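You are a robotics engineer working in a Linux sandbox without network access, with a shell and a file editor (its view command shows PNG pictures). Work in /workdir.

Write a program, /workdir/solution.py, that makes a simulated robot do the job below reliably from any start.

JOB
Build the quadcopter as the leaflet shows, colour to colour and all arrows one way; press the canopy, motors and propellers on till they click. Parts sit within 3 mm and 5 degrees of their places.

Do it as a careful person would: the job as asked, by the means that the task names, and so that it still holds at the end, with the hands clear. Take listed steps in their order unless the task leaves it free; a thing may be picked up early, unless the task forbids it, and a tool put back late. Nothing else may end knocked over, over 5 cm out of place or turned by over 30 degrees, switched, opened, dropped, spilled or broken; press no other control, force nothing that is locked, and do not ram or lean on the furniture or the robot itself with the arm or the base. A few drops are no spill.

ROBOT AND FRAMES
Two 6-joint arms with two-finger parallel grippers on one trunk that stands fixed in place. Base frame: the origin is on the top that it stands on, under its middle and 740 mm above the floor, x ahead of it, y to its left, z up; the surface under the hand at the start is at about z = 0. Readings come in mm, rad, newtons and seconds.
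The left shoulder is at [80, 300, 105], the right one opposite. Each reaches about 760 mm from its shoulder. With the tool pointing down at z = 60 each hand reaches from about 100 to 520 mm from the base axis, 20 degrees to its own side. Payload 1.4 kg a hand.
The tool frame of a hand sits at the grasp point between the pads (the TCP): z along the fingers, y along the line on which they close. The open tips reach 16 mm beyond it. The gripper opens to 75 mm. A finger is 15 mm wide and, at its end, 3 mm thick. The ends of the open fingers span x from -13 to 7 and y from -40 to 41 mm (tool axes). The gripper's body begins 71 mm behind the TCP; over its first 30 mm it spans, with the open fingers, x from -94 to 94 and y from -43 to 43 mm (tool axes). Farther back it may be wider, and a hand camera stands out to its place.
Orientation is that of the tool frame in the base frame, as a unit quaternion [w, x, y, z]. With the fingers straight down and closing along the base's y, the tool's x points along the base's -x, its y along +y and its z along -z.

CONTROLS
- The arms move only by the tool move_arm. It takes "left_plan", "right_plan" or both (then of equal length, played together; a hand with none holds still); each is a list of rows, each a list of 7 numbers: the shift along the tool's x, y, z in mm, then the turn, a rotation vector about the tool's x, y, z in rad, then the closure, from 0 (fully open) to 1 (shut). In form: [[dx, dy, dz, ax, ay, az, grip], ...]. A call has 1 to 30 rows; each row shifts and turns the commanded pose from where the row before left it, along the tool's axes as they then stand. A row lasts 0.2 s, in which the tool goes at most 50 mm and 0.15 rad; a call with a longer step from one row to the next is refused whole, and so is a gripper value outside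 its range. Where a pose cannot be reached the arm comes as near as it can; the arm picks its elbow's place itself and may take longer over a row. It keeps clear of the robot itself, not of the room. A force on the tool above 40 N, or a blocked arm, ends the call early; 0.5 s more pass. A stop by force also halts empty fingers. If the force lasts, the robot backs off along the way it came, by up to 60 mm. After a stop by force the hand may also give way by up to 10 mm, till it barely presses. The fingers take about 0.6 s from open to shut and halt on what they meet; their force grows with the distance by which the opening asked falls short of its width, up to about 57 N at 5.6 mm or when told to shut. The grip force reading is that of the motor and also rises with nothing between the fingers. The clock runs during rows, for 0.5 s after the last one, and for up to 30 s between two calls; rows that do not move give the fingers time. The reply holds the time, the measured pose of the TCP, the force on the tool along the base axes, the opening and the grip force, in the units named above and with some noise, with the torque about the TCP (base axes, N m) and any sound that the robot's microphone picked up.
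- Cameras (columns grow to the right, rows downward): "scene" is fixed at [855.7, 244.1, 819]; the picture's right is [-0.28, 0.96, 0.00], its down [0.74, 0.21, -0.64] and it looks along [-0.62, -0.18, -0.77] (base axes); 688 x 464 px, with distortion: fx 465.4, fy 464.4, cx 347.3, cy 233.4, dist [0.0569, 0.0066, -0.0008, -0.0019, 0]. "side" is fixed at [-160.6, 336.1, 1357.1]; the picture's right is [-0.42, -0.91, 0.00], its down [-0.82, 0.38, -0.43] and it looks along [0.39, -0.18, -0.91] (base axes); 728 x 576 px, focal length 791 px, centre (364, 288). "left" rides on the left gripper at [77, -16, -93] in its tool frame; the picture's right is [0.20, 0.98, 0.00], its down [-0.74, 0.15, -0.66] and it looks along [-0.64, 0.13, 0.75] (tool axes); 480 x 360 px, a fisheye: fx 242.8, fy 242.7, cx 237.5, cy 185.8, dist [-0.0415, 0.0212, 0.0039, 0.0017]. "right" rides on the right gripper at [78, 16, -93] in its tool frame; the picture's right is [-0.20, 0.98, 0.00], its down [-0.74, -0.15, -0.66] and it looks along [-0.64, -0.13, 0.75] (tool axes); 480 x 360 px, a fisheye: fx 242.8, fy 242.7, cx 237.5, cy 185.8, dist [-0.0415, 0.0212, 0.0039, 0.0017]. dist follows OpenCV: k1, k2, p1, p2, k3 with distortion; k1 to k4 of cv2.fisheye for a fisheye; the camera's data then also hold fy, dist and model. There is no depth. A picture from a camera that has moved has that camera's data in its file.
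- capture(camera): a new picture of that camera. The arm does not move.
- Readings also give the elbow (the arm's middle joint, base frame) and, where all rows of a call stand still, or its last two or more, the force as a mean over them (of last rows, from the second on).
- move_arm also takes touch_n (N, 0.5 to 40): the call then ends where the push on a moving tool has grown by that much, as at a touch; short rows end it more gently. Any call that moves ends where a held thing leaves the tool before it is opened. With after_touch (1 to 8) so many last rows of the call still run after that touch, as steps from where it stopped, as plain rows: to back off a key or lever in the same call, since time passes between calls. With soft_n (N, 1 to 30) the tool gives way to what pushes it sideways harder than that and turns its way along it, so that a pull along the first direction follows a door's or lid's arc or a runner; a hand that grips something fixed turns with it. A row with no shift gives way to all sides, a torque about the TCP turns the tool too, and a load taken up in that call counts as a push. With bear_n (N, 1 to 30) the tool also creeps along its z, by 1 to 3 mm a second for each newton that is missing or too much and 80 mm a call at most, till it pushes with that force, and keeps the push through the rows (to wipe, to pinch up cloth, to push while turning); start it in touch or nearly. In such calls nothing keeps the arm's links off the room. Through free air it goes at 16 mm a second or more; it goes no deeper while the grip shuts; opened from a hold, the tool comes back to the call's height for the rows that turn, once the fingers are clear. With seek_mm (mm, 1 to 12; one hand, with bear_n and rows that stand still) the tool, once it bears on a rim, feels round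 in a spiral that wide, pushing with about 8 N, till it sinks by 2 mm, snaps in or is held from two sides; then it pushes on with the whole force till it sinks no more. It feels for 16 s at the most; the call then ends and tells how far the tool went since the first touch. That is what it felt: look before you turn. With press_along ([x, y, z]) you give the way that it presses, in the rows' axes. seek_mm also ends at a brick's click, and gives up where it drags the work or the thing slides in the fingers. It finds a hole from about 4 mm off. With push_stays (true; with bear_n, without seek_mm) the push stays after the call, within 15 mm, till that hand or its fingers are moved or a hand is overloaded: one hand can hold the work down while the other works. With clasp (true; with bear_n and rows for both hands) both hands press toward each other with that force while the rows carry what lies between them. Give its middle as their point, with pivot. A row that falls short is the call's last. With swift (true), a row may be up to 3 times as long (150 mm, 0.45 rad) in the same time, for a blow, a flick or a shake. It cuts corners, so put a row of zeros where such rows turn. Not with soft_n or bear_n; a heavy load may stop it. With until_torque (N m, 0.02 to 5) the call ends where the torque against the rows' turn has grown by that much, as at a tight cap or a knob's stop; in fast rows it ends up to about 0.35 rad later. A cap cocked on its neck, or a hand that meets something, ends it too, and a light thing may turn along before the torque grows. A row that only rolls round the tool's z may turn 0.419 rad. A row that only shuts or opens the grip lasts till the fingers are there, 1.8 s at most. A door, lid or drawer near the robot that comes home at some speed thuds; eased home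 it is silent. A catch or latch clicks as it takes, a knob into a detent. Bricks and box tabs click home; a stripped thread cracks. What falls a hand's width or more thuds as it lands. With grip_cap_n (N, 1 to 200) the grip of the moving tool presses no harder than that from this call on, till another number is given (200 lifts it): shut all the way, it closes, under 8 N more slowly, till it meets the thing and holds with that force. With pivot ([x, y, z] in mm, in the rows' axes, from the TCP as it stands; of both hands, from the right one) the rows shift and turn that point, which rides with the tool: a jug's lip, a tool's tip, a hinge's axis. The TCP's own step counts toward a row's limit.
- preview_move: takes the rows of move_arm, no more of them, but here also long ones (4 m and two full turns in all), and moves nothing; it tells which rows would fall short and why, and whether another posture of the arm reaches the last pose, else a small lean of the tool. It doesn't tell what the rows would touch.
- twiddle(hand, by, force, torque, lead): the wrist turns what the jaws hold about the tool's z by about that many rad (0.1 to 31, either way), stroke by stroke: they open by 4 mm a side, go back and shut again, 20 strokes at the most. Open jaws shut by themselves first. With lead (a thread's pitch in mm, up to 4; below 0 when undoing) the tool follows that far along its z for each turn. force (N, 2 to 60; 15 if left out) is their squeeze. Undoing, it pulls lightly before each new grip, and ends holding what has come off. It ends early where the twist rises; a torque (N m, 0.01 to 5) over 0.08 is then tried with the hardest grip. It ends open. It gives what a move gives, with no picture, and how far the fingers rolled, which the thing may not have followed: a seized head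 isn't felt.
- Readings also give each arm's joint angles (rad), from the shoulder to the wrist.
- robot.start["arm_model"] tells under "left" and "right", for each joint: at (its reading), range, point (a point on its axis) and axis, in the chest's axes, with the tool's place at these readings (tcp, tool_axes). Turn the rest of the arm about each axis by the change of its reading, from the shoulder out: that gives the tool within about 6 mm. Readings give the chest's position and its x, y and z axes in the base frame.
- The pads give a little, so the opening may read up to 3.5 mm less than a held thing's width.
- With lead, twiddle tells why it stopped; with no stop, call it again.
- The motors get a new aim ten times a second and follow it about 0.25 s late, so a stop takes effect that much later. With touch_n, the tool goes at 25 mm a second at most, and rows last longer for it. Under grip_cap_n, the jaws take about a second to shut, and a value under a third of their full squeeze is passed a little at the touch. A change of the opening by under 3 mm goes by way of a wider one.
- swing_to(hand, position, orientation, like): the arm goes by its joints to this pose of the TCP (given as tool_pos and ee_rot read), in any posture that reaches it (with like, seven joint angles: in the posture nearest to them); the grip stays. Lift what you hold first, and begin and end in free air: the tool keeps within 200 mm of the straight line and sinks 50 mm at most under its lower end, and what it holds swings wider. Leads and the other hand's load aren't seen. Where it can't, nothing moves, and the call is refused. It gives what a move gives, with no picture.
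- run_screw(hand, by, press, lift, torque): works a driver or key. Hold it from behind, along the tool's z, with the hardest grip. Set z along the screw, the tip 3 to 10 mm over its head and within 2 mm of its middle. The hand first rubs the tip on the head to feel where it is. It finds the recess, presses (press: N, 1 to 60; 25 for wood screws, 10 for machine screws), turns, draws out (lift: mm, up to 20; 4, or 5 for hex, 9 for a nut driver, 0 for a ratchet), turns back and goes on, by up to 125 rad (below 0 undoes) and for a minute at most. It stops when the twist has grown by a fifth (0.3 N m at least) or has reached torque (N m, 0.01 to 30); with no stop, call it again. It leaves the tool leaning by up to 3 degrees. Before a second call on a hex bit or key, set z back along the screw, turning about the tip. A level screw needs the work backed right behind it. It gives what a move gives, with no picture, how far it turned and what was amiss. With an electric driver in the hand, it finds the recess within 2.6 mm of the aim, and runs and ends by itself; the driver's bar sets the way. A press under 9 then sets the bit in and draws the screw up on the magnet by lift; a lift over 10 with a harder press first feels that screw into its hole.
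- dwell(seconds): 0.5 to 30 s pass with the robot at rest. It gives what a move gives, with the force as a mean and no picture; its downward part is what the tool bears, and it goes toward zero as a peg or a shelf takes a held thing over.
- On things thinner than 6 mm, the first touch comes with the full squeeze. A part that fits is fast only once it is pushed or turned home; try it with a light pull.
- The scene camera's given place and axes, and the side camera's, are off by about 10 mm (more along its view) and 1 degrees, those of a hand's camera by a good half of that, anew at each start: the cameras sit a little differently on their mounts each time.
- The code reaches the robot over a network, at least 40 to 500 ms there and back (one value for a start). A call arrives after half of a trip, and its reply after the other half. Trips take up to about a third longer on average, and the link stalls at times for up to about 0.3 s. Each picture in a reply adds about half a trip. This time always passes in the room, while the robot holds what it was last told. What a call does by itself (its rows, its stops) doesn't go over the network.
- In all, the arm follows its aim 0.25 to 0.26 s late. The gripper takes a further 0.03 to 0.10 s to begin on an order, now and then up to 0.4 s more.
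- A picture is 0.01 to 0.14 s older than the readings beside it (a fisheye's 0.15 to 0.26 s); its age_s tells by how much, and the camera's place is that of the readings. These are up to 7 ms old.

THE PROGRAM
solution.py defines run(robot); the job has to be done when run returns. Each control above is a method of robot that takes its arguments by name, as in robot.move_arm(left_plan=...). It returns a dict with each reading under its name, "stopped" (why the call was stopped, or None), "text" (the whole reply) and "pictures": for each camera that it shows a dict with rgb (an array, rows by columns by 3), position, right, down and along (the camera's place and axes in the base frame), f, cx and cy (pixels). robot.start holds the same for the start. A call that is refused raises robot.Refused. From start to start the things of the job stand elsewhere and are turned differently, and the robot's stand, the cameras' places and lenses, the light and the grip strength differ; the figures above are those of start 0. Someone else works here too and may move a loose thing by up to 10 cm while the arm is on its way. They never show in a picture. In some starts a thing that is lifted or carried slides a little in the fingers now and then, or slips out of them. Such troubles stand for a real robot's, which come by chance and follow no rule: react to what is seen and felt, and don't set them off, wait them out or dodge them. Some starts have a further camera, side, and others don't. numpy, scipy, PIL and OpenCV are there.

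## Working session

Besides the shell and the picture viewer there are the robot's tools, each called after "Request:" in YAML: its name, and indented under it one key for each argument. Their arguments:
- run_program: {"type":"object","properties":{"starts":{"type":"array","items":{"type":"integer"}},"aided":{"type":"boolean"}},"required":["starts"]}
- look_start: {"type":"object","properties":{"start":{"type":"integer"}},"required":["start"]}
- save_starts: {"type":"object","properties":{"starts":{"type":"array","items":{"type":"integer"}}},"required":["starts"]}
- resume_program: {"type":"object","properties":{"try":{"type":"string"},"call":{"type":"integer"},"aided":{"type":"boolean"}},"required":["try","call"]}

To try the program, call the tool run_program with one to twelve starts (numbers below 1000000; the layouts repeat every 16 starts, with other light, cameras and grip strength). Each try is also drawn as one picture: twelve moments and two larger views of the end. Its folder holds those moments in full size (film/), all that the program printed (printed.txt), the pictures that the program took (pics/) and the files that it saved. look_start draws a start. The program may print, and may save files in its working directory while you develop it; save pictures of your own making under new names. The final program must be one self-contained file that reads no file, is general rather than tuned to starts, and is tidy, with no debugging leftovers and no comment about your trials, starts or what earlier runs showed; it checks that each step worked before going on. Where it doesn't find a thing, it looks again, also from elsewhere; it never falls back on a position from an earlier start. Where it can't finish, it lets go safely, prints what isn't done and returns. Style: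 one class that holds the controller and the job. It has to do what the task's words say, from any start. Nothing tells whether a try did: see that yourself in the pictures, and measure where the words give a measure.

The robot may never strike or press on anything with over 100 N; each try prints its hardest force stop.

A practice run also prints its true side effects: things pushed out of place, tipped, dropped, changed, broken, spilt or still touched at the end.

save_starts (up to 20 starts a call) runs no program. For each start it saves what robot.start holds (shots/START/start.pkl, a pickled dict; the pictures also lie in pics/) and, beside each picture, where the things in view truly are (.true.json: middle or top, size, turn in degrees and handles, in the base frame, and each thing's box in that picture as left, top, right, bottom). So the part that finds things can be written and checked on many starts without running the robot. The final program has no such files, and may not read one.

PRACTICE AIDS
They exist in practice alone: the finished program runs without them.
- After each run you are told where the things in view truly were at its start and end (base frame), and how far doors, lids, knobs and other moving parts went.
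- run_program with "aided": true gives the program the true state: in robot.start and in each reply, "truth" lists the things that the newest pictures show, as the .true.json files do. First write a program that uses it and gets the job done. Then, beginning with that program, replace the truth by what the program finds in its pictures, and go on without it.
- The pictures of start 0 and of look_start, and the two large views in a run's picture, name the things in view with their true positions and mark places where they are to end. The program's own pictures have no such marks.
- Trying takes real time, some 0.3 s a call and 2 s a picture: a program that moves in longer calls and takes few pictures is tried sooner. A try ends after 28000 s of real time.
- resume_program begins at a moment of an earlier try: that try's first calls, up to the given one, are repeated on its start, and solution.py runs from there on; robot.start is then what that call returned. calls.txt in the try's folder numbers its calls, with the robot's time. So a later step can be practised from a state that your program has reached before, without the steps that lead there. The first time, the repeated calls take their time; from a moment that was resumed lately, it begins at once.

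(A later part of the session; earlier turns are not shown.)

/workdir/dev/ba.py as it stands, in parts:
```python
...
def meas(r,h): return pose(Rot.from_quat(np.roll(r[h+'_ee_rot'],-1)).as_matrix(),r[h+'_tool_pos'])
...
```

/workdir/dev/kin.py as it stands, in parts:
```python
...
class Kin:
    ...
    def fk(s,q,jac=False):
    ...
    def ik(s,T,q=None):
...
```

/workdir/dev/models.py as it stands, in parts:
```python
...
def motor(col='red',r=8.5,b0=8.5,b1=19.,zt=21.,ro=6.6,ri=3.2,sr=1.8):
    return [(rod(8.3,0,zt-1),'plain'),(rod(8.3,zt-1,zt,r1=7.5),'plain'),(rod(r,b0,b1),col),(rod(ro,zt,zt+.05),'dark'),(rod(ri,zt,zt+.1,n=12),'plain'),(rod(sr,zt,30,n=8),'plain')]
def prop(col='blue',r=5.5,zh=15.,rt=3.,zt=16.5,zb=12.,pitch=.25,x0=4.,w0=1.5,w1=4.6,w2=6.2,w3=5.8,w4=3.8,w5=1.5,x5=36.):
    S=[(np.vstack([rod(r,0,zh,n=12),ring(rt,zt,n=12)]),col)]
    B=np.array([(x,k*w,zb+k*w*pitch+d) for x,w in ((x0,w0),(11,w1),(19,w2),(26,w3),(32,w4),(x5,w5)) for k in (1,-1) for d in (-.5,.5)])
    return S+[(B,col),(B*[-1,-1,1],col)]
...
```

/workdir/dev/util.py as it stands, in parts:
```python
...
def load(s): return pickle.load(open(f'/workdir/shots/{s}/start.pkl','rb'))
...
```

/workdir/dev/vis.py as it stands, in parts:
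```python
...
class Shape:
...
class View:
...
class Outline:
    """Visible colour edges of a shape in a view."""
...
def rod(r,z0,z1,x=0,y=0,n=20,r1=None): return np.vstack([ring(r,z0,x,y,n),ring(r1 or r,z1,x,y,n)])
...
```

```bash
cd /workdir; cat dev/util.py dev/ba.py dev/g1.py dev/g2.py
```

```text
import pickle, json, glob, os, numpy as np, cv2
def load(s): return pickle.load(open(f'/workdir/shots/{s}/start.pkl','rb'))
def truth(s):
    T={}
    for f in glob.glob(f'/workdir/shots/{s}/pics/*.true.json'):
        for t in json.load(open(f))['things']: T[t['name']]=t
    return T
def sheet(ims,cols,out,scale=1,labels=None):
    h=max(i.shape[0] for i in ims); w=max(i.shape[1] for i in ims)
    rows=(len(ims)+cols-1)//cols
    S=np.zeros((rows*h,cols*w,3),np.uint8)
    for k,i in enumerate(ims):
        S[k//cols*h:k//cols*h+i.shape[0],k%cols*w:k%cols*w+i.shape[1]]=i
        if labels: cv2.putText(S,str(labels[k]),(k%cols*w+3,k//cols*h+16),0,0.55,(255,0,255),2)
    if scale!=1: S=cv2.resize(S,None,fx=scale,fy=scale,interpolation=cv2.INTER_CUBIC if scale>1 else cv2.INTER_AREA)
    cv2.imwrite(out,S)
def project(p,X,T=None):
    if T is None: R=np.array([p['right'],p['down'],p['along']]).T; t=np.array(p['position'])
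    else: R,t=T[:3,:3],T[:3,3]
    c=(np.atleast_2d(X)-t)@R
    if p.get('model')=='fisheye':
        r=np.hypot(c[:,0],c[:,1])+1e-9; th=np.arctan2(r,c[:,2]); k=p['dist']; t2=th*th
        d=th*(1+t2*(k[0]+t2*(k[1]+t2*(k[2]+t2*k[3]))))/r
        return np.c_[p['f']*c[:,0]*d+p['cx'],p['fy']*c[:,1]*d+p['cy']]
    K=np.array([[p['f'],0,p['cx']],[0,p.get('fy',p['f']),p['cy']],[0,0,1]])
    return cv2.projectPoints(c,np.zeros(3),np.zeros(3),K,np.array(p.get('dist',[0]*5),float))[0][:,0]
def crop(rgb,c,half,size):
    s=size/(2*half); M=np.array([[s,0,-(c[0]-half)*s],[0,s,-(c[1]-half)*s]])
    return cv2.warpAffine(np.ascontiguousarray(rgb[:,:,::-1]),M,(size,size),flags=cv2.INTER_CUBIC)
def grid(rgb,x0,y0,x1,y1,s,gamma=1,step=20):
    M=np.array([[s,0,-x0*s],[0,s,-y0*s]],float)
    im=cv2.warpAffine(np.ascontiguousarray(rgb[:,:,::-1]),M,(int((x1-x0)*s),int((y1-y0)*s)),flags=cv2.INTER_CUBIC)
    im=(255*(im/255.)**gamma).astype(np.uint8)
    for x in range(-(-x0//step)*step,x1,step):
        cv2.putText(im,str(x),(int((x-x0)*s)-10,12),0,.4,(255,0,255),1)
        for y in range(-(-y0//step)*step,y1,step):
            cv2.circle(im,(int((x-x0)*s),int((y-y0)*s)),1,(255,0,255),-1)
    for y in range(-(-y0//step)*step,y1,step): cv2.putText(im,str(y),(0,int((y-y0)*s)+4),0,.4,(255,0,255),1)
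    return im
from util import *; from models import *; import time, inspect
np.set_printoptions(precision=2,suppress=True,linewidth=200)
def meas(r,h): return pose(Rot.from_quat(np.roll(r[h+'_ee_rot'],-1)).as_matrix(),r[h+'_tool_pos'])
D=np.array([1,1,1,57.3,57.3,57.3])
def ba(fn,items,fixed=(),par=None,lens=False,its=(5,4,3,3,2,2,2),sig=3.,bias=True):
    """items: dict(view,T,T0,cov,kw,cam)"""
    P={k:float(v.default) for k,v in inspect.signature(fn).parameters.items() if k not in ('col','w')}; P.update(par or {})
    names=[k for k in P if k not in fixed]; P0=dict(P); cams=sorted({i['cam'] for i in items}); B={c:0 for c in cams}
    n=len(names); G=[i.get('tie',m) for m,i in enumerate(items)]; G=[G.index(x) for x in G]; U=sorted(set(G)); G=[U.index(x) for x in G]; N=n+5*len(cams)+6*len(U)
    for reach in its:
        H=np.zeros((N,N)); g=np.zeros(N); rs=[]
        for j,k in enumerate(names): H[j,j]+=1/sig**2; g[j]+=(P0[k]-P[k])/sig**2
        for c in range(len(cams)): H[n+5*c:n+5*c+5,n+5*c:n+5*c+5]+=np.diag([1 if bias else 1e12]+[1e-3 if lens else 1e12]*4)
        cache={}
        for m,it in enumerate(items):
            key=str(it['kw'])
            if key not in cache:
                sh=Shape(fn(**P,**it['kw'])); cache[key]=sh,[(np.vstack([p for p,_ in fn(**{**P,k:P[k]+.01},**it['kw'])])-sh.V)*100 for k in names]
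            sh,dV=cache[key]; v=it['view']
            T,_,sc,o=fit(v,sh,it['T'],it['cov']*1e-9,reaches=(reach,)); T=it['T']; it['o']=o; it['sc']=sc
            if len(o.w)<8: continue
            r,J=o.rows(T); r=r+B[it['cam']]*o.dl; A=np.zeros((len(r),N)); E=sh.E[o.e]
            for j,d in enumerate(dV): A[:,j]=(((d[E[:,0]]*(1-o.t[:,None])+d[E[:,1]]*o.t[:,None])@T[:3,:3].T)*J[:,:3]).sum(1)
            c=n+5*cams.index(it['cam']); u=o.uv-v.c; rad=(u*o.n).sum(1)
            A[:,c]=-o.dl; A[:,c+1]=rad/v.f[0]; A[:,c+2:c+4]=o.n; A[:,c+4]=rad*(u*u).sum(1)/v.f[0]**2/100
            a=n+5*len(cams)+6*G[m]; A[:,a:a+6]=J; w=o.w*o.good/(1+(r/(reach/3))**2)**2/.5**2
            H+=A.T@(w[:,None]*A); g+=A.T@(w*r); rs.append(np.median(np.abs(r[o.good>.5])))
        for m,it in enumerate(items):
            a=n+5*len(cams)+6*G[m]; I=inv(it['cov'])/G.count(G[m]); H[a:a+6,a:a+6]+=I; g[a:a+6]-=I@gap(it['T'],it['T0'])
        x=np.linalg.solve(H,g)
        for j,k in enumerate(names): P[k]+=x[j]
        for c,k in enumerate(cams): B[k]+=x[n+5*c]
        for m,it in enumerate(items):
            a=n+5*len(cams)+6*G[m]; it['T']=nudge(it['T'],x[a:a+6]); c=n+5*cams.index(it['cam']); v=it['view']
            v.f=v.f+x[c+1]; v.c=v.c+x[c+2:c+4]; v.k[0]+=x[c+4]/100
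    sd=np.sqrt(np.diag(inv(H)))
    print(fn.__name__,'med res',np.mean(rs).round(3),'score',np.percentile([i['sc'] for i in items],[0,25,50,75,100])); print(', '.join(f'{k}={P[k]:.2f}({sd[j]:.2f})' for j,k in enumerate(names))); print('bias',{k:round(v,2) for k,v in B.items()})
    if lens:
        for c,k in enumerate(cams): v=[i['view'] for i in items if i['cam']==k][0]; print(k,v.f,v.c,v.k[0],sd[n+5*c:n+5*c+5])
    return P
def show(items,out='../v/a.png',cols=4,size=460): sheet([draw(i['view'],[(i['o'],i['T'])],size=size) for i in items],cols,out)
class Run:
    def __init__(s,name):
        s.st,s.log=pickle.load(open(f'../runs/{name}/log.pkl','rb')); s.pics=[l for l in s.log if l[0]=='pic']; s.name=name
        s.FP=pickle.load(open('fing.pkl','rb')); s.mount={}; s.masks={}; s.K={}; s.nom={}
        for h in ('left','right'):
            s.K[h]=Kin(s.st['arm_model'][h],np.array([0,0,105.]))
            v=View(s.st['pictures'][h]); v.T=inv(s.K[h].T0)@v.T; s.nom[h]=v.T
            T,_,sc,o=fit(v,Shape(fingers(74.9,**s.FP)),np.eye(4),np.diag([8,8,8,.012,.012,.012])**2,search=30,reaches=(12,8,5,3,2),depths=range(-20,21,5),step=4); s.mount[h]=inv(T)@v.T
    def view(s,l):
        h=l[1]; v=View(l[3]); v.tool=v.T@inv(s.nom[h]); v.T=v.tool@s.mount[h]; w=round(l[4][h+'_gripper_width'])
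        if (h,w) not in s.masks: s.masks[h,w]=v.mask(Shape(fingers(w,**s.FP)),v.tool,3)
        v.clear=v.valid&~s.masks[h,w]; v.h=h
        v.q=s.K[h].ik(v.tool,np.array(l[4][h+'_joint angles'])[[0,1,3,4,5,6]])[0]; return v
    def true(s,l,name):
        t=[t for t in list(l[5] or [])+s.st['truth'] if t['name']==name][0]
        return pose(Rz(np.radians(t['yaw'])),[*t['centre'][:2],t['foot_top_z'][0]])
from ba import *
import sys
F=Shape(frame(**pickle.load(open('frame.pkl','rb')))); views=[]
for name in ('003_start8','004_start4','004_start10','004_start11'):
  R=Run(name); last={}
  for l in R.pics:
    if l[2] in ('fing','other'): continue
    v=R.view(l); T0=R.true(l,'quadcopter frame'); ok=False
    if 'frame' in l[2]:
        T,P,sc,o=fit(v,F,T0,np.diag([10,10,10,.06,.06,.06])**2,search=24,reaches=(10,6,4,3,2,2),step=2); ok=sc>.6
        if ok: v.T=T0@inv(T)@v.T
    views.append((l[3],v.T,np.packbits(v.clear),ok,l[2],{t['name']:R.true(l,t['name']) for t in l[5] if not t.get('tilt',1)}))
pickle.dump(views,open('views.pkl','wb'))
from ba import *
import sys
views=pickle.load(open('views.pkl','rb'))
for kind in sys.argv[1:]:
    fn=globals()[kind]; items=[]; par=pickle.load(open(kind+'.pkl','rb')) if os.path.exists(kind+'.pkl') else {}
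    par={k:v for k,v in par.items() if k in inspect.signature(fn).parameters}
    for p,C,clear,ok,tag,tr in views:
        v=None
        for n,T0 in tr.items():
            if kind not in n or np.linalg.norm(T0[:3,3]-C[:3,3])>(215 if kind=='motor' else 260): continue
            if v is None: v=View(p,C); v.clear=np.unpackbits(clear).reshape(360,480)>0; v.maps=v.maps.astype(np.float16)
            if not v.clear[v.index(v.pixel(T0[:3,3]+np.array([[12,0,10],[-12,0,10],[0,12,10],[0,-12,10]])))].all(): continue
            kw=dict(col=n.split()[0]) if kind in('motor','prop') else {}
            cov=np.diag([1.5,1.5,.7,.005,.005,.02] if ok else [8,8,4,.04,.04,.06])**2
            T,_,sc,o=fit(v,Shape(fn(**kw,**par)),T0,cov,search=6 if ok else 24,reaches=(6,4,3))
            if sc>.2: items.append(dict(view=v,T=T,T0=T0,cov=cov,kw=kw,cam='c',d=np.linalg.norm(T0[:3,3]-C[:3,3])))
    print(len(items)); P=ba(fn,items,par=par,fixed=('sr','ri') if kind=='board' else ('sr',),bias=False)
    pickle.dump(P,open(kind+'.pkl','wb')); items.sort(key=lambda i:i['d']); show(items[:10],f'../v/{kind}.png',5,380)
```

```bash
cd /workdir; cat dev/e3.py dev/f7.py dev/f8.py dev/f9.py; python -c "
import pickle
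for k in ('fing','frame','motor','prop','battery','board','canopy'): print(k,{a:round(float(b),2) for a,b in pickle.load(open('dev/'+k+'.pkl','rb')).items()})
s=pickle.load(open('shots/0/start.pkl','rb')); print(s['arm_model']); print(s.keys())
"
```

```text
def run(robot):
    E=Ex(robot); rng=np.random.default_rng(1); tr={t['name']:t for t in robot.start['truth']}
    try:
        for h in ('right','left'):
            K=E.K[h]; p=robot.start['pictures'][h]; C=np.linalg.inv(K.T0)@pose(np.array([p['right'],p['down'],p['along']]).T,p['position'])
            for name,cnt in (('quadcopter frame',20),('canopy',6)):
                c=np.array(tr[name]['centre']); d=c[:2]-K.pt[0,:2]; az=np.degrees(np.arctan2(d[1],d[0])); qs=[]
                if name=='canopy' and np.linalg.norm(d)>440: continue
                while len(qs)<cnt:
                    T=P(*(c[:2]+rng.uniform(-120,120,2)),rng.uniform(75,150 if cnt>6 else 100),az,rng.uniform(-10,35),rng.uniform(-25,25)); T[:3,:3]=T[:3,:3]@Rz(rng.uniform(-1.9,1.9))
                    x=(np.linalg.inv(T@C)@np.r_[c,1])[:3]
                    if x[2]<0 or abs(x[0]/x[2])>.4 or not -.45<x[1]/x[2]<.1 or T[0,3]>440 or T[0,3]<130: continue
                    if E.ok(h,T): qs.append(K.ik(T)[0])
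                for i,q in enumerate(sorted(qs,key=lambda q:q[5]+rng.uniform(-.6,.6))):
                    if E.goq(h,q,[0,.8,.4,.6,.85][i%5]):
                        E.r=robot.dwell(seconds=.5); r=E.cap(h,name); tr.update({t['name']:t for t in r['truth']})
            E.goq(h,K.at,0)
        h='right'; K=E.K[h]
        T=P(200,-420,60,-40); r=robot.swing_to(hand=h,position=list(T[:3,3]),orientation=list(np.roll(Rot.from_matrix(T[:3,:3]).as_quat(),1))); E.cmd[h]=T; E.r=r;E.log.append(('move',h,T,r))
        for z in (30,20,15,10,5,0,-5,-10,0,10,20,40): E.go(h,P(200,-420,z,-40),1,check=False)
        E.go(h,P(200,-420,0,-40),1,check=False,touch_n=4,show=True)
        E.go(h,P(200,-420,0,-40),1,check=False)
        E.go(h,P(200,-420,0,-40),1,check=False,bear_n=15,show=True)
        E.go(h,P(200,-420,0,-40),1,check=False)
        E.go(h,P(200,-420,40,-40),1,check=False)
    finally: E.save()
from ba import *
from scipy.optimize import least_squares
out=pickle.load(open('cal.pkl','rb'))
def grav(K,q):
    T,J,P=K.fk(q,True); A=J[3:].T; cg=[(P[1]+P[2])/2,(P[2]+P[3])/2,(P[3]+P[4])/2,T[:3,3]-110*T[:3,2]]; m=[1.2,1.,.7,.8]; first=[1,2,3,5]
    return np.array([sum(mm*9.81e-3*(A[j]@np.cross(c-P[j],[0,0,-1])) for c,mm,f in zip(cg,m,first) if f>=j) for j in range(6)])
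for mode in ('off','off mount','off mount sag','off mount play','off mount sag play'):
  print(mode)
  for key,L in out.items():
    sg=np.r_[[.05]*6,np.array([1,1,1,.01,.01,.01])*('mount' in mode),[.3,.3,.005],np.array([0,.005,.005,.02,.02,0])*('sag' in mode),np.array([.005]*6)*('play' in mode)]
    for d in L: d['g']=grav(d['K'],d['q']); d['W']=np.linalg.cholesky(inv(d['P']*4+np.diag([.2,.2,.2,.001,.001,.001])**2)).T
    def res(z):
        x=z*sg; return np.array([gap(d['K'].fk(d['q']+x[:6]+x[15:21]*d['g']+x[21:27]*np.tanh(d['e']/.004))@nudge(np.eye(4),x[6:12])@d['M'],nudge(d['T0'],np.r_[x[12:14],0,0,0,x[14]])) for d in L])
    z=least_squares(lambda z:np.r_[np.concatenate([d['W']@r for d,r in zip(L,res(z))]),z],np.zeros(27),max_nfev=5).x; x=z*sg
    print(key[0][4:],key[1][0],'rms',np.sqrt((res(z)**2).mean(0))*D,'off',x[:6]*57.3,*(['mnt',x[6:12]*D] if mode=='off mount' else []),*(['sag',x[16:20]*1e3] if 'sag' in mode else []),*(['play',x[21:]*1e3] if 'play' in mode else []))
print(np.mean([np.sqrt(np.diag(d['P'])) for d in L],0)*D, L[0]['g'])
from ba import *
out=pickle.load(open('cal.pkl','rb'))
def grav(K,q):
    T,J,P=K.fk(q,True); A=J[3:].T; cg=[(P[1]+P[2])/2,(P[2]+P[3])/2,(P[3]+P[4])/2,T[:3,3]-110*T[:3,2]]; m=[1.2,1.,.7,.8]; first=[1,2,3,5]
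    return np.array([sum(mm*9.81e-3*(A[j]@np.cross(c-P[j],[0,0,-1])) for c,mm,f in zip(cg,m,first) if f>=j) for j in range(6)])
def cols(d,off):
    T,J,P=d['K'].fk(d['q']+off,True); X=(T@d['M'])[:3,3]; A=J[3:].T; Jq=np.vstack([np.cross(A,X-P).T,A.T]); R=T[:3,:3]; g=grav(d['K'],d['q']); dq=d['q']-[.6,.3,1.6,1,1.57,0]
    tw=lambda a,p:np.r_[np.cross(a,X-p),a]
    return dict(off=Jq*.05,mount=np.c_[np.vstack([R,0*R]),np.array([tw(a,T[:3,3]) for a in R.T]).T*.02],frame=np.eye(6)[:,[0,1,5]]*[.3,.3,.005],sag=Jq*g*[0,.005,.005,.02,.02,.02],play=Jq*np.tanh(d['e']/.004)*.005,
      gplay=Jq*np.tanh(g/.03)*.005,lin=Jq*dq*.02,quad=Jq*dq**2*.02,base=np.c_[np.eye(6)[:,:3]*3,tw([1,0,0],P[0])*.01,tw([0,1,0],P[0])*.01],
      axes=np.array([tw(unit(np.cross(A[i],A[i+1]+.01*unit(P[i+1]-P[i]))),P[i+1]) for i in range(5)]).T*.01,
      h3=np.c_[Jq*np.sin(3*d['q']),Jq*np.cos(3*d['q'])]*.005),gap(T@d['M'],d['T0'])
for mode in ('','sag','play','gplay','lin','base','axes','sag play','sag play gplay','sag play lin','sag play lin quad','sag play base','sag play axes','sag play h3','sag play lin gplay'):
    rs=[];xs=[]
    for key,L in out.items():
        if len(L)<15: continue
        off=np.zeros(6)
        for it in range(2):
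            C=[cols(d,off) for d in L]; A=[np.hstack([c[k] for k in ('off mount frame '+mode).split()]) for c,_ in C]; r=[r for _,r in C]; W=[inv(d['P']*4+np.diag([.2,.2,.2,.001,.001,.001])**2) for d in L]
            Hs=[a.T@w@a for a,w in zip(A,W)]; gs=[a.T@w@e for a,w,e in zip(A,W,r)]; H=sum(Hs)+np.eye(len(Hs[0])); x=-np.linalg.solve(H,sum(gs)); off+=x[:6]*.05
        rs+=[e-a@np.linalg.solve(H-h,sum(gs)-g) for a,e,h,g in zip(A,r,Hs,gs)]; xs.append(x[15:])
    print(f'{mode:22s} LOO rms',np.sqrt(np.mean(np.square(rs),0))*D,'med',np.median(np.abs(rs),0)*D*1.48)
print(np.array(xs))
from ba import *
out=pickle.load(open('cal.pkl','rb'))
def grav(K,q):
    T,J,P=K.fk(q,True); A=J[3:].T; cg=[(P[1]+P[2])/2,(P[2]+P[3])/2,(P[3]+P[4])/2,T[:3,3]-110*T[:3,2]]; m=[1.2,1.,.7,.8]; first=[1,2,3,5]
    return np.array([sum(mm*9.81e-3*(A[j]@np.cross(c-P[j],[0,0,-1])) for c,mm,f in zip(cg,m,first) if f>=j) for j in range(6)])
def cols(d,off):
    T,J,P=d['K'].fk(d['q']+off,True); X=(T@d['M'])[:3,3]; A=J[3:].T; Jq=np.vstack([np.cross(A,X-P).T,A.T]); R=T[:3,:3]; g=grav(d['K'],d['q']); dq=d['q']-[.6,.3,1.6,1,1.57,0]
    tw=lambda a,p:np.r_[np.cross(a,X-p),a]
    return dict(off=Jq*.05,mount=np.c_[np.vstack([R,0*R]),np.array([tw(a,T[:3,3]) for a in R.T]).T*.02],frame=np.eye(6)[:,[0,1,5]]*[.3,.3,.005],sag=Jq*g*[0,.005,.005,.02,.02,.02],play=Jq*np.tanh(d['e']/.004)*.005,
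      gplay=Jq*np.tanh(g/.03)*.005,lin=Jq*dq*.02,quad=Jq*dq**2*.02,base=np.c_[np.eye(6)[:,:3]*3,tw([1,0,0],P[0])*.01,tw([0,1,0],P[0])*.01],
      axes=np.array([tw(unit(np.cross(A[i],A[i+1]+.01*unit(P[i+1]-P[i]))),P[i+1]) for i in range(5)]).T*.01,
      h3=np.c_[Jq*np.sin(3*d['q']),Jq*np.cos(3*d['q'])]*.005),gap(T@d['M'],d['T0'])
def cols2(d,off):
    c,r=cols(d,off); T,J,P=d['K'].fk(d['q']+off,True); X=(T@d['M'])[:3,3]; A=J[3:].T; tw=lambda a,p:np.r_[np.cross(a,X-p),a]
    c['len']=np.array([np.r_[unit(P[i+1]-P[i]),0,0,0] for i in (1,2,3)]).T*1.5
    c['twist']=np.array([tw(unit(P[i+1]-P[i]),P[i+1]) for i in (1,2,3)]).T*.01
    return c,r
for mode in ('base sag play','base play','base sag play len','base sag play axes twist len','base sag play lin','base sag play gplay','base sag play h3'):
    rs=[];xs=[];ev=0
    for key,L in out.items():
        if len(L)<15: continue
        off=np.zeros(6)
        for it in range(3):
            C=[cols2(d,off) for d in L]; A=[np.hstack([c[k] for k in ('off mount frame '+mode).split()]) for c,_ in C]; r=[r-a[:,:6]@off/.05 for (_,r),a in zip(C,A)]; W=[inv(d['P']*3+np.diag([.3,.3,.2,.001,.001,.001])**2) for d in L]
            Hs=[a.T@w@a for a,w in zip(A,W)]; gs=[a.T@w@e for a,w,e in zip(A,W,r)]; H=sum(Hs)+np.eye(len(Hs[0])); x=-np.linalg.solve(H,sum(gs)); off=x[:6]*.05
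        ev+=sum(e@w@e for w,e in zip(W,r))+x@sum(gs)+np.linalg.slogdet(H)[1]
        rs+=[e-a@np.linalg.solve(H-h,sum(gs)-g) for a,e,h,g in zip(A,r,Hs,gs)]; xs.append(x)
    print(f'{mode:22s} ev {ev:.0f} LOO rms',np.sqrt(np.mean(np.square(rs),0))*D)
    if mode=='base sag play':
        for x in xs: print('off',x[:6]*.05*57.3,'mnt',x[6:12]*[1,1,1,1.15,1.15,1.15],'base',x[15:20]*[3,3,3,.573,.573],'sag',x[21:26]*[5,5,20,20,20],'play',x[26:]*5)
fing {'xf': 6.5, 'xb0': -5.75, 't0': 2.91, 'z1': -10.06, 'xb1': -28.54, 't1': 7.47, 'z2': -53.01, 'xb2': -67.17, 't2': 25.52, 'z3': -61.21, 't3': 25.44, 'xf1': 6.38, 'xf2': 6.1, 'y0': -0.22, 'y1': 0.6, 'y2': 3.48, 'tb': 2.0, 'zb0': 15.58}
frame {'c': 62.0, 'ro': 12.05, 'ri': 9.1, 'z0': 12.0, 'zt': 25.1, 'zb': 12.0, 'zd': 17.0, 'a': 30.05, 'b': 40.05, 'rr': 8.0, 'aw': 6.55, 'zab': 12.0, 'zat': 16.9, 'nw0': 15.1, 'nw1': 9.05, 'ny': 62.05, 'px': 18.5, 'py': 28.0, 'pr': 3.3, 'pz': 37.0, 'tip': -59.0, 'neck': -49.0, 'tail': -41.0, 'head': 7.8, 'stem': 2.7}
motor {'r': 8.5, 'b0': 8.5, 'b1': 19.0, 'zt': 23.46, 'ro': 6.47, 'ri': 3.43, 'sr': 1.8}
prop {'r': 6.32, 'zh': 14.52, 'rt': 4.39, 'zt': 16.53, 'zb': 10.98, 'pitch': 0.28, 'x0': 3.78, 'w0': 2.08, 'w1': 4.77, 'w2': 6.31, 'w3': 5.83, 'w4': 3.99, 'w5': 1.57, 'x5': 35.97}
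battery {'a': 14.23, 'bb': 11.25, 'h': 18.28, 'ch': 2.04}
board {'a': 23.67, 'b': 33.31, 'rr': 4.11, 't': 2.2, 'px': 18.58, 'py': 28.24, 'ro': 3.98, 'ri': 2.3, 'ca': 9.29, 'cb': 10.12, 'cy': 7.97, 'tip': -29.24, 'neck': -17.04, 'tail': -7.16, 'head': 9.38, 'stem': 3.28, 'kx': 18.0, 'ky': -0.51, 'ka': 3.13, 'kb': 5.8, 'kh': 0.34}
canopy {'a': 27.38, 'b': 36.69, 'rr': 7.07, 'zs': 34.84, 'a1': 27.77, 'b1': 36.99, 'ins': 6.96, 'h': 45.16, 'tip': -17.59, 'neck': 1.65, 'tail': 16.94, 'head': 14.68, 'stem': 5.26, 'vy': 5.09, 'vb': 14.08, 'v0': 12.2, 'vd': 4.96, 'vh': 2.76, 'wa': 14.96, 'w0': 17.5, 'w1': 30.56}
{'left': {'at': [0.0096, 0.43808, 0.0, 1.32697, 1.38858, 1.5612, 0.01344], 'range': [[-2.58309, 3.01942], [-1.53589, 2.05949], [0.0, 0.0], [0.03491, 3.05433], [-1.53589, 1.53589], [0.03491, 3.10669], [-2.05949, 2.05949]], 'point': [[60.0, 300.0, -40.9], [80.0, 299.8, 0.0], [80.0, 299.8, 0.0], [192.0, 298.7, 239.1], [443.9, 296.3, 250.7], [482.5, 296.0, 176.2], [442.6, 296.0, 141.4]], 'axis': [[0.0, 0.0, -1.0], [0.0095, 1.0, 0.0], [0.0, 0.0, 0.0], [0.0095, 1.0, 0.0], [0.0095, 1.0, 0.0], [0.9999, -0.0095, -0.012], [0.0121, 0.0095, 0.9999]], 'slides': [False, False, False, False, False, False, False], 'tcp': [397.0, 294.6, 11.0], 'tool_axes': [[-0.9999, -0.004, 0.0122], [-0.0041, 0.9999, -0.0095], [-0.0121, -0.0095, -0.9999]]}, 'right': {'at': [0.00803, 0.45553, 0.0, 1.28421, 1.42524, 1.55456, 0.01344], 'range': [[-2.58309, 3.01942], [-1.53589, 2.05949], [0.0, 0.0], [0.03491, 3.05433], [-1.53589, 1.53589], [0.03491, 3.10669], [-2.05949, 2.05949]], 'point': [[60.0, -300.0, -40.9], [80.0, -299.8, 0.0], [80.0, -299.8, 0.0], [196.1, -298.9, 237.1], [447.7, -296.8, 255.1], [485.5, -296.6, 180.2], [445.2, -296.3, 145.8]], 'axis': [[0.0, 0.0, 1.0], [-0.0081, 1.0, 0.0], [0.0, 0.0, 0.0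], [-0.0081, 1.0, 0.0], [-0.0081, 1.0, 0.0], [-0.9997, -0.0081, 0.0234], [-0.0235, 0.0161, -0.9996]], 'slides': [False, False, False, False, False, False, False], 'tcp': [398.1, -294.0, 15.9], 'tool_axes': [[-0.9997, 0.0053, 0.0236], [0.0057, 0.9999, 0.0159], [-0.0235, 0.0161, -0.9996]]}}
dict_keys(['stopped', 'text', 'time_s', 'left_tool_pos', 'left_ee_rot', 'left_force', 'left_wrist_torque', 'left_gripper_width', 'left_grip_force', 'left_joint angles', 'left_elbow', 'right_tool_pos', 'right_ee_rot', 'right_force', 'right_wrist_torque', 'right_gripper_width', 'right_grip_force', 'right_joint angles', 'right_elbow', 'chest position', 'chest axes', 'pictures', 'arm_model'])
```

View /workdir/start0/pics/000_scene.png

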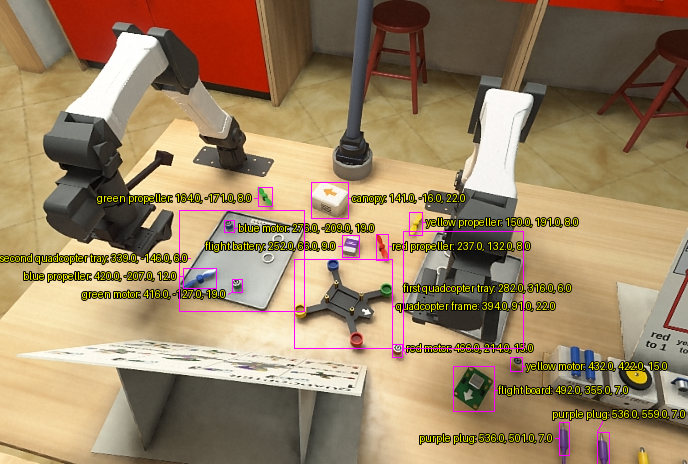

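View /workdir/v/motor.png

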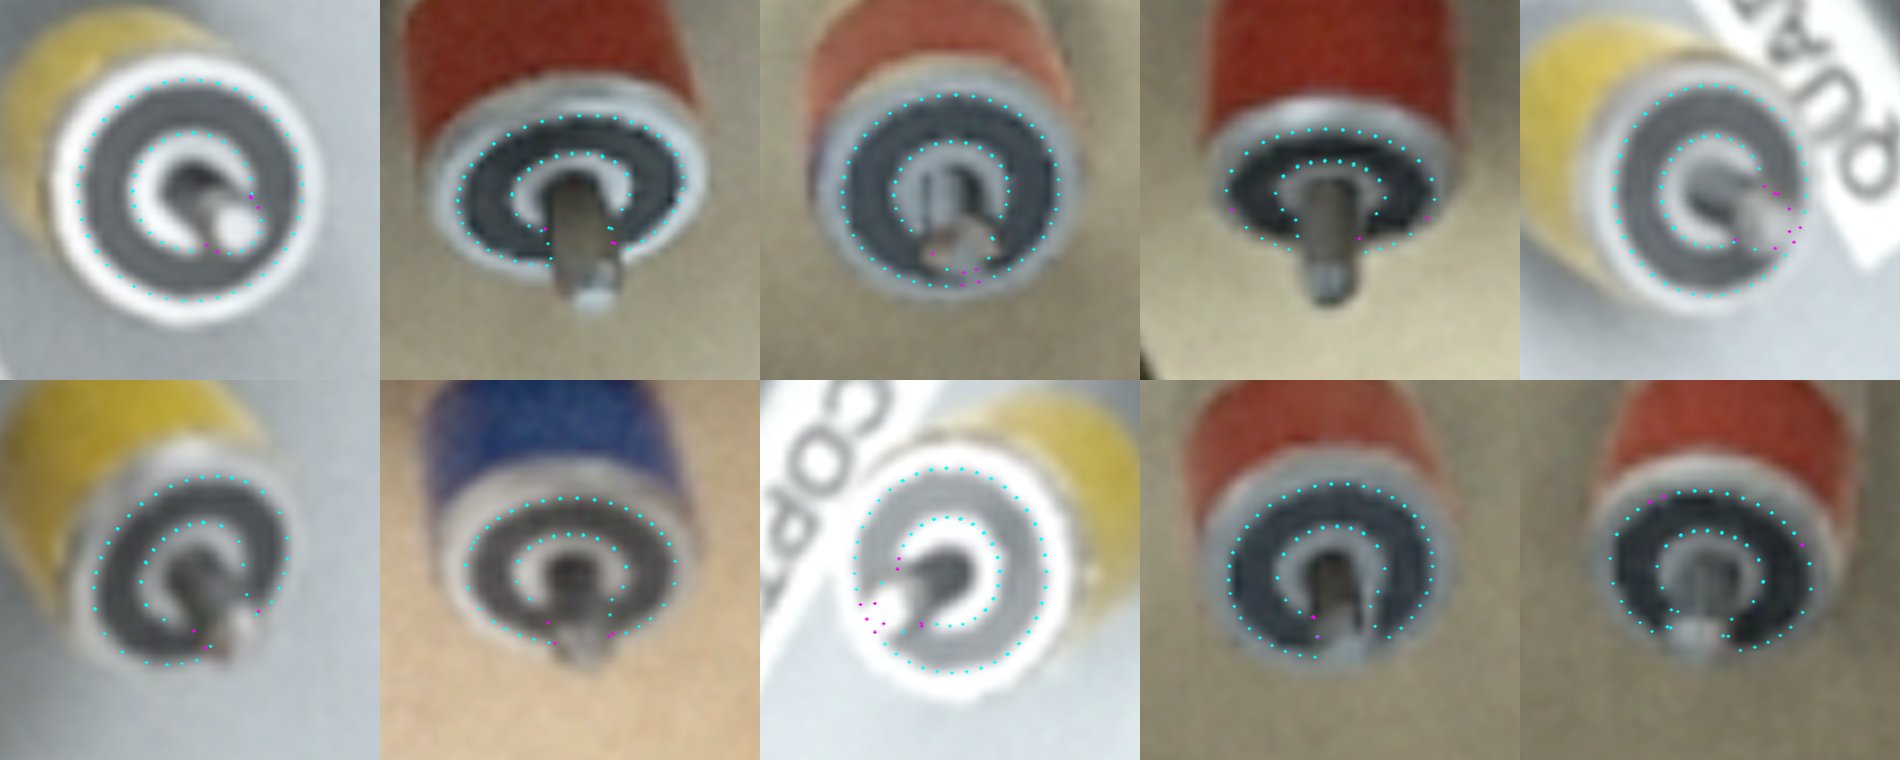

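```bash
cd /workdir/dev; cat > t1.py <<'E'
from ba import *
views=pickle.load(open('views.pkl','rb')); print(len(views))
par=pickle.load(open('motor.pkl','rb'))
S=motor(col='red',**par)
for p,c in S: print(c,p.min(0),p.max(0))
for p,C,clear,ok,tag,tr in views:
    if 'red motor' in tr and np.linalg.norm(tr['red motor'][:3,3]-C[:3,3])<200:
        v=View(p,C); sh=Shape(S); o=Outline(v,sh,tr['red motor']); print(np.bincount(sh.own[o.e]),sh.paint, np.bincount(sh.own)); 
E
python t1.py
```

```text
178
plain [-8.37 -8.37  0.  ] [ 8.37  8.37 22.46]
plain [-8.37 -8.37 22.46] [ 8.37  8.37 23.46]
red [-8.57 -8.57  8.5 ] [ 8.57  8.57 19.  ]
dark [-6.52 -6.52 23.46] [ 6.52  6.52 23.51]
plain [-3.51 -3.51 23.46] [ 3.51  3.51 23.56]
plain [-1.89 -1.89 23.46] [ 1.89  1.89 30.  ]
[] [0 0 1 6 0 0 0] [60 60 60 60 36 24]
[] [0 0 1 6 0 0 0] [60 60 60 60 36 24]
[] [0 0 1 6 0 0 0] [60 60 60 60 36 24]
[] [0 0 1 6 0 0 0] [60 60 60 60 36 24]
[ 0  0 41 53 22  4] [0 0 1 6 0 0 0] [60 60 60 60 36 24]
[ 0  2 45 58 30  8] [0 0 1 6 0 0 0] [60 60 60 60 36 24]
[ 0  0 58 52 25  7] [0 0 1 6 0 0 0] [60 60 60 60 36 24]
[ 0  1 41 44 20  8] [0 0 1 6 0 0 0] [60 60 60 60 36 24]
[ 0  1 41 42 19  7] [0 0 1 6 0 0 0] [60 60 60 60 36 24]
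[ 0  0 41 46 21  6] [0 0 1 6 0 0 0] [60 60 60 60 36 24]
[ 0  0 49 40 21  4] [0 0 1 6 0 0 0] [60 60 60 60 36 24]
[] [0 0 1 6 0 0 0] [60 60 60 60 36 24]
[] [0 0 1 6 0 0 0] [60 60 60 60 36 24]
[ 0  6 31 56 26  3] [0 0 1 6 0 0 0] [60 60 60 60 36 24]
[ 0  2  2 29 14  3] [0 0 1 6 0 0 0] [60 60 60 60 36 24]
[ 0  1 37 30 15  6] [0 0 1 6 0 0 0] [60 60 60 60 36 24]
[ 0  2 34 45 14  4] [0 0 1 6 0 0 0] [60 60 60 60 36 24]
[] [0 0 1 6 0 0 0] [60 60 60 60 36 24]
[] [0 0 1 6 0 0 0] [60 60 60 60 36 24]
[ 0  4 32 41 15  3] [0 0 1 6 0 0 0] [60 60 60 60 36 24]
[] [0 0 1 6 0 0 0] [60 60 60 60 36 24]
[ 0  4 14 37 29  2] [0 0 1 6 0 0 0] [60 60 60 60 36 24]
[] [0 0 1 6 0 0 0] [60 60 60 60 36 24]
[ 0  1 12 13  8  4] [0 0 1 6 0 0 0] [60 60 60 60 36 24]
[] [0 0 1 6 0 0 0] [60 60 60 60 36 24]
[0 0 5] [0 0 1 6 0 0 0] [60 60 60 60 36 24]
```

```bash
cd /workdir/dev; sed -i "s/zb+k\*w\*pitch+d/zb+k*w*pitch*CUPS[col][0]*CUPS[col][1]+d/" models.py; time python g2.py motor prop
```

```text
51
motor med res 0.166 score [0.55 0.6  0.64 0.67 0.78]
r=8.28(0.05), b0=9.60(0.31), b1=19.30(0.26), zt=23.49(0.15), ro=6.47(0.02), ri=3.43(0.01)
bias {'c': np.float64(-0.0)}
46
prop med res 0.247 score [0.44 0.77 0.85 0.94 1.  ]
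r=6.28(0.03), zh=14.77(0.11), rt=5.76(0.08), zt=15.52(0.11), zb=10.94(0.06), pitch=0.31(0.00), x0=3.76(2.82), w0=2.15(1.02), w1=4.77(0.03), w2=6.32(0.03), w3=5.88(0.03), w4=4.14(0.04), w5=1.60(0.05), x5=36.06(0.07)
bias {'c': np.float64(-0.0)}
real	0m6.124s
user	0m8.708s
sys	0m0.372s
```

View /workdir/v/motor.png

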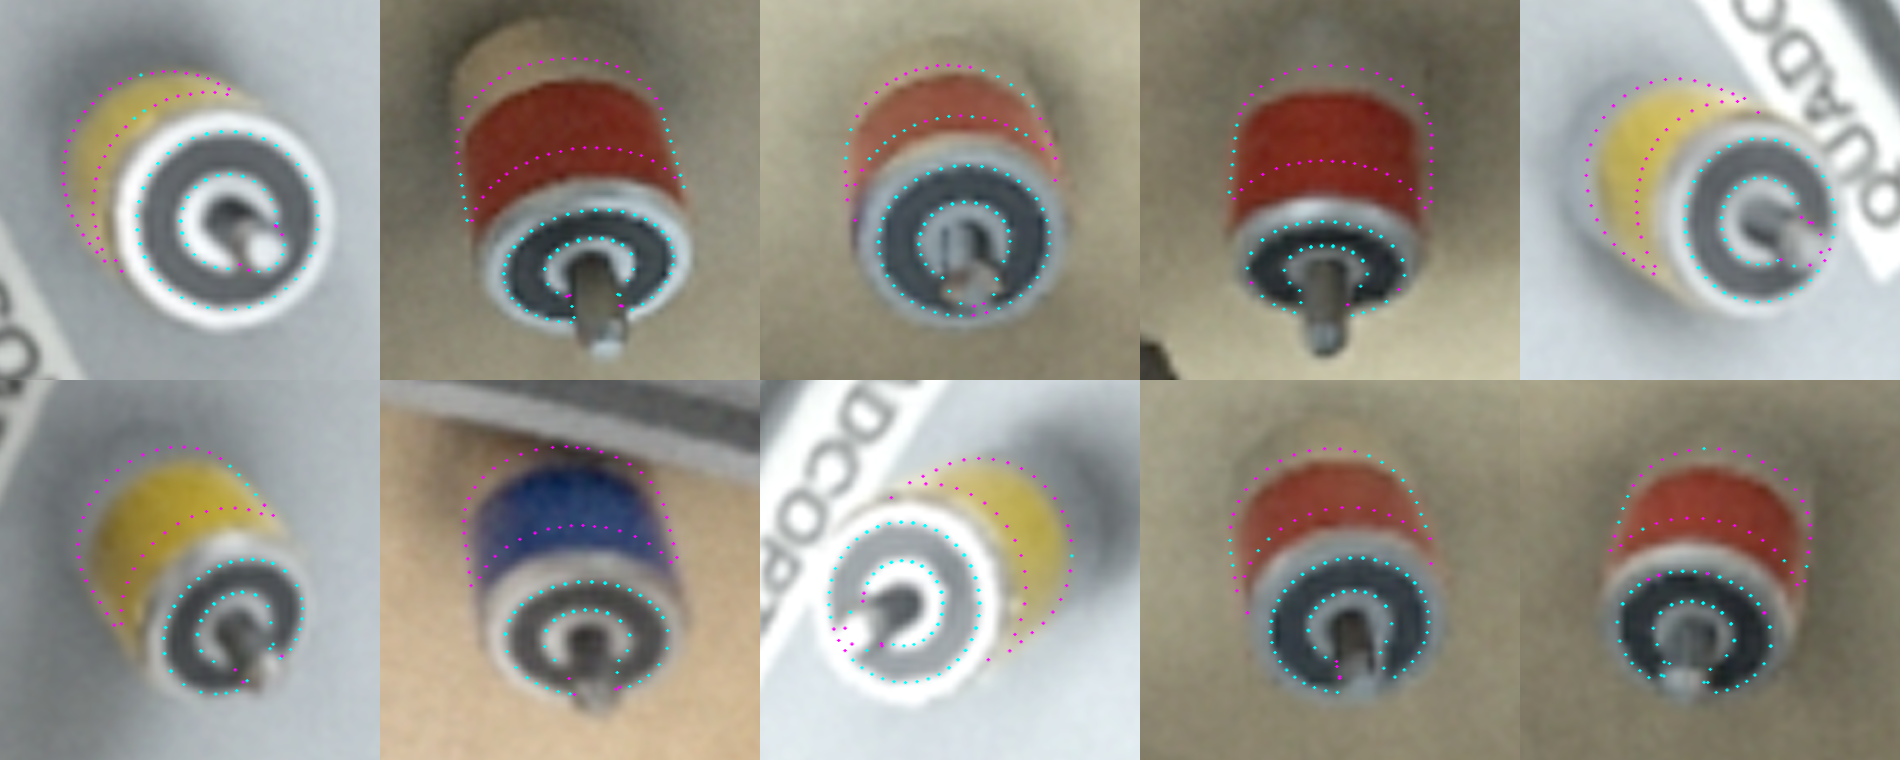

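```bash
cd /workdir/dev; python - <<'E'
import re,pickle
s=open('models.py').read()
s=s.replace("[(rod(8.3,0,zt-1),'plain'),(rod(8.3,zt-1,zt,r1=7.5),'plain'),","[(rod(r-.1,0,b1),'plain'),(rod(r-.1,b1,zt,r1=7.3),'plain'),")
open('models.py','w').write(s)
p=pickle.load(open('motor.pkl','rb')); p.update(b0=13.,b1=22.5,zt=24.); pickle.dump(p,open('motor.pkl','wb'))
E
python g2.py motor; python g2.py motor prop; python -c "
import cv2,numpy as np
a=cv2.imread('../v/motor.png');b=cv2.imread('../v/prop.png');cv2.imwrite('../v/a.png',cv2.resize(np.vstack([a[:380],b]),None,fx=.8,fy=.8,interpolation=cv2.INTER_AREA))"
```

```text
51
motor med res 0.132 score [0.54 0.62 0.74 0.83 0.92]
r=8.29(0.03), b0=10.65(0.17), b1=22.14(0.15), zt=23.60(0.14), ro=6.47(0.01), ri=3.44(0.01)
bias {'c': np.float64(0.0)}
51
motor med res 0.132 score [0.54 0.63 0.74 0.83 0.92]
r=8.30(0.03), b0=10.64(0.17), b1=22.13(0.15), zt=23.58(0.14), ro=6.47(0.01), ri=3.44(0.01)
bias {'c': np.float64(0.0)}
46
prop med res 0.245 score [0.45 0.77 0.84 0.95 1.  ]
r=6.05(0.04), zh=14.77(3.00), rt=6.44(0.03), zt=14.93(0.08), zb=11.20(0.07), pitch=0.31(0.00), x0=3.75(2.82), w0=2.16(1.02), w1=4.78(0.03), w2=6.33(0.03), w3=5.88(0.03), w4=4.10(0.04), w5=1.61(0.05), x5=35.99(0.07)
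bias {'c': np.float64(-0.0)}
```

View /workdir/v/a.png

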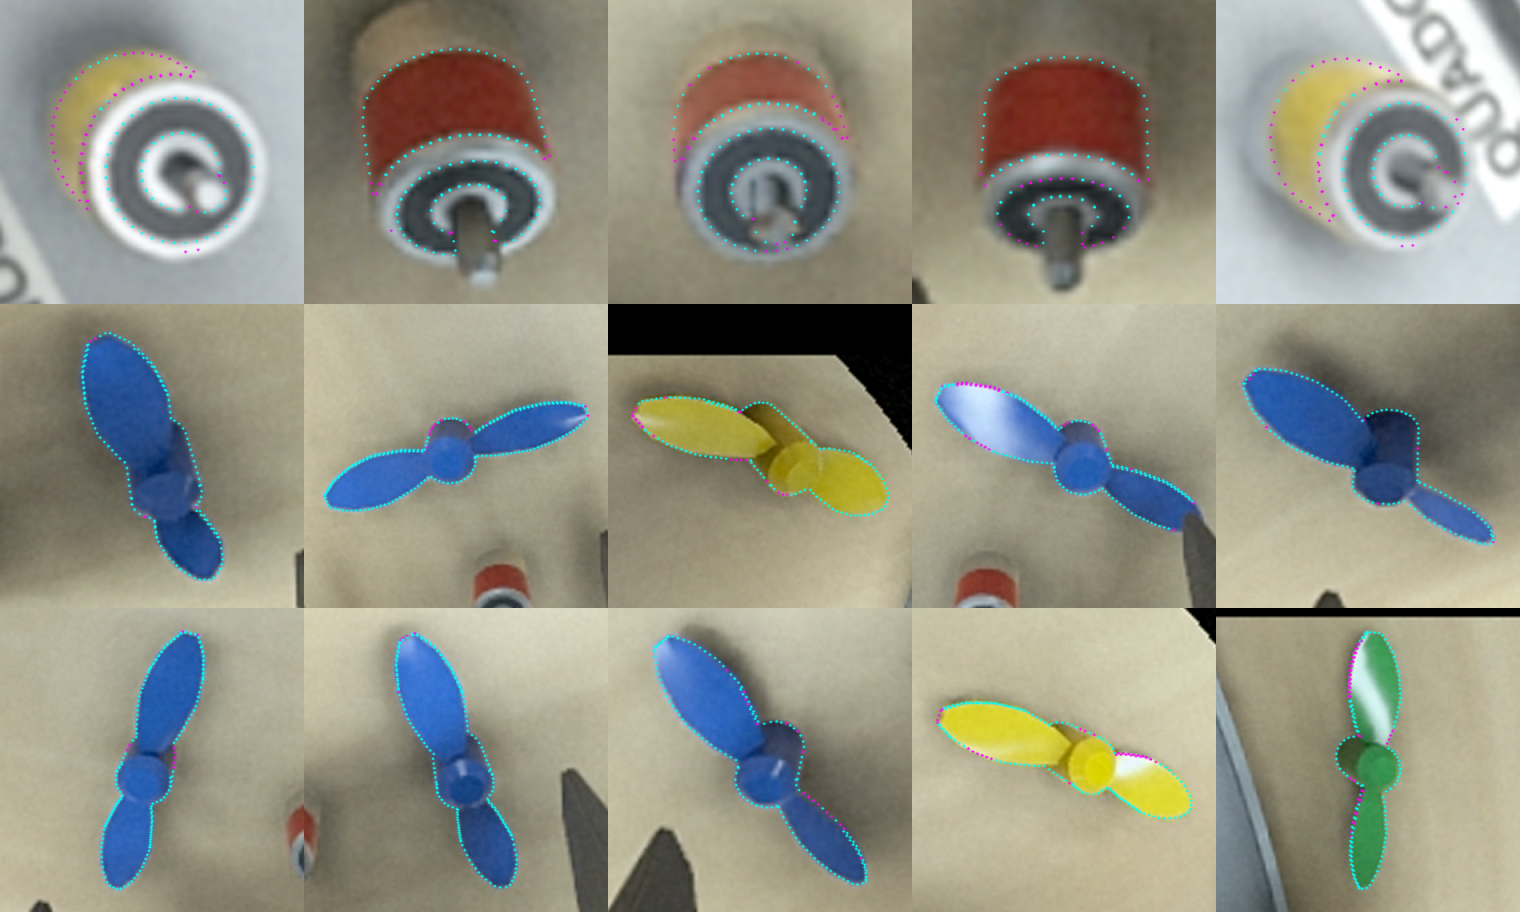

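```bash
cd /workdir/dev; cat > t2.py <<'E'
from ba import *
for name in ('003_start8','004_start4','004_start10','004_start11'):
    st,log=pickle.load(open(f'../runs/{name}/log.pkl','rb'))
    for h in ('left','right'):
        K=Kin(st['arm_model'][h],np.array([0,0,105.])); E=[];Tq=[];Q=[]
        for l in log:
            if l[0]!='move' or l[1]!=h: continue
            r=l[3]
            if r['stopped'] or 'short' in r['text']: break
            q=K.ik(meas(r,h),np.array(r[h+'_joint angles'])[[0,1,3,4,5,6]])[0]; a=K.ik(l[2],q)[0]
            J=K.fk(q,True)[1]; Tq.append(J.T@np.r_[np.array(r[h+'_force'])*1e-3,r[h+'_wrist_torque']]); E.append(a-q); Q.append(q)
        E=np.array(E);Tq=np.array(Tq)
        if len(E)<8: continue
        f=np.array([np.polyfit(E[:,j],-Tq[:,j],1) for j in range(6)]); res=-Tq-E*f[:,0]-f[:,1]
        print(name,h,len(E),'K',f[:,0],'off mrad',f[:,1]/f[:,0]*1e3,'res',res.std(0),'db',np.median(np.abs(E),0)*1e3)
print(np.array(E)[:24]*1e3)
E
python t2.py
```

```text
003_start8 left 24 K [ 32.6  -33.94 133.68 -28.73  -1.41  -2.67] off mrad [  0.61   1.21   5.85 -18.85 -12.08  27.31] res [0.3  0.54 1.32 1.22 0.17 0.16] db [ 4.37 10.39  7.21  4.88  3.27  6.15]
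003_start8 right 85 K [ 29.88  -7.05 125.36 -51.21  -6.81   6.25] off mrad [ 0.62  6.7   3.6  -3.98  2.47  3.98] res [0.23 0.68 1.1  1.07 0.15 0.13] db [ 3.89 10.81  8.    6.86  5.57  6.84]
004_start4 left 21 K [ 69.83 -47.97 159.17 -57.88  -4.66   5.96] off mrad [-1.53 -0.12  3.42 -1.52 12.07 15.01] res [0.47 0.6  1.57 1.5  0.15 0.24] db [ 3.9  12.06  6.95  7.99  8.07  7.39]
004_start4 right 40 K [34.82 37.3  99.56 -2.66 -0.01  5.26] off mrad [    0.77     5.31    -5.6     88.89 -1960.17     6.77] res [0.5  1.13 1.26 1.19 0.14 0.18] db [ 3.16  9.9  11.45 10.75  8.83  6.3 ]
004_start10 left 21 K [ 41.3  -39.98 140.82 -76.06   6.34  25.01] off mrad [ 0.9   5.05 -0.66  4.96 -5.56 -0.62] res [0.57 0.57 1.3  1.29 0.13 0.26] db [ 4.91 11.45  8.86 12.74 10.87  7.37]
004_start10 right 40 K [23.57 33.13 93.77  3.74 -2.48  8.74] off mrad [ 1.26  5.43  0.18 -5.18  2.05 -1.98] res [0.47 0.97 1.05 1.12 0.19 0.15] db [ 2.2  13.04 12.46 11.55  7.53  9.12]
004_start11 left 27 K [ 22.06 -39.86 148.81 -71.6   -8.57   8.7 ] off mrad [ 1.75 -0.43  2.4  -1.65  2.82 -0.66] res [0.41 0.36 0.74 0.86 0.19 0.2 ] db [ 4.    9.39 10.32 10.15 10.13  6.04]
004_start11 right 34 K [27.75 36.58 96.97 -2.98 -3.91 13.57] off mrad [ 0.04  4.68 -1.44 89.51 -4.5   0.55] res [0.4  1.25 1.13 1.25 0.15 0.18] db [ 3.04 12.39 12.79 12.35  5.78  6.79]
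[[  5.   -17.47  14.46 -15.76  11.15 -10.22]
 [  8.59 -11.06  12.52 -10.39  13.48   6.49]
 [ -4.85   8.32  -4.59   3.29  -8.06 -10.88]
 [ -4.86  -8.43 -25.31  17.42 -11.27 -11.04]
 [ -8.06  -9.91   5.24  -4.4  -13.33   8.21]
 [  2.81  16.86 -15.54  20.03   5.61  -9.95]
 [ -7.85 -16.77  12.95 -12.47  -9.71   6.72]
 [ -3.27  -7.22  -8.54  -8.82  -5.19   9.58]
 [ -6.95   9.95  -9.1    7.72   4.63  -8.64]
 [  1.23  10.72 -10.62   3.29   8.5    7.56]
 [ -2.58  14.26   1.56  -8.74  -8.97  -5.09]
 [  6.57  -7.85   0.25  18.26  12.16   7.73]
 [  2.09  18.36 -20.66  16.19   5.8    4.82]
 [  4.37 -19.31  12.63 -14.75   8.49  -8.52]
 [ -3.84  14.81 -13.66  10.85  -8.6   10.73]
 [  4.8  -16.77  11.67 -13.42   9.02   8.83]
 [  5.62  11.76  -9.94  11.39   6.4    6.99]
 [ -1.02 -23.77  17.68 -17.89  -8.7   -2.78]
 [ 11.32 -14.26  10.63  -7.24  15.46  12.69]
 [  4.99  15.24 -17.68  12.24   4.44   6.85]
 [ -3.64  12.77 -17.03  14.07 -15.15 -11.3 ]
 [ -4.27  -7.65   9.51  -6.17  -5.76 -12.93]
 [  0.54   8.59   7.9   -8.78  -3.54  -5.52]
 [  1.76   4.04   9.56 -10.33  -3.05  -2.43]]
```

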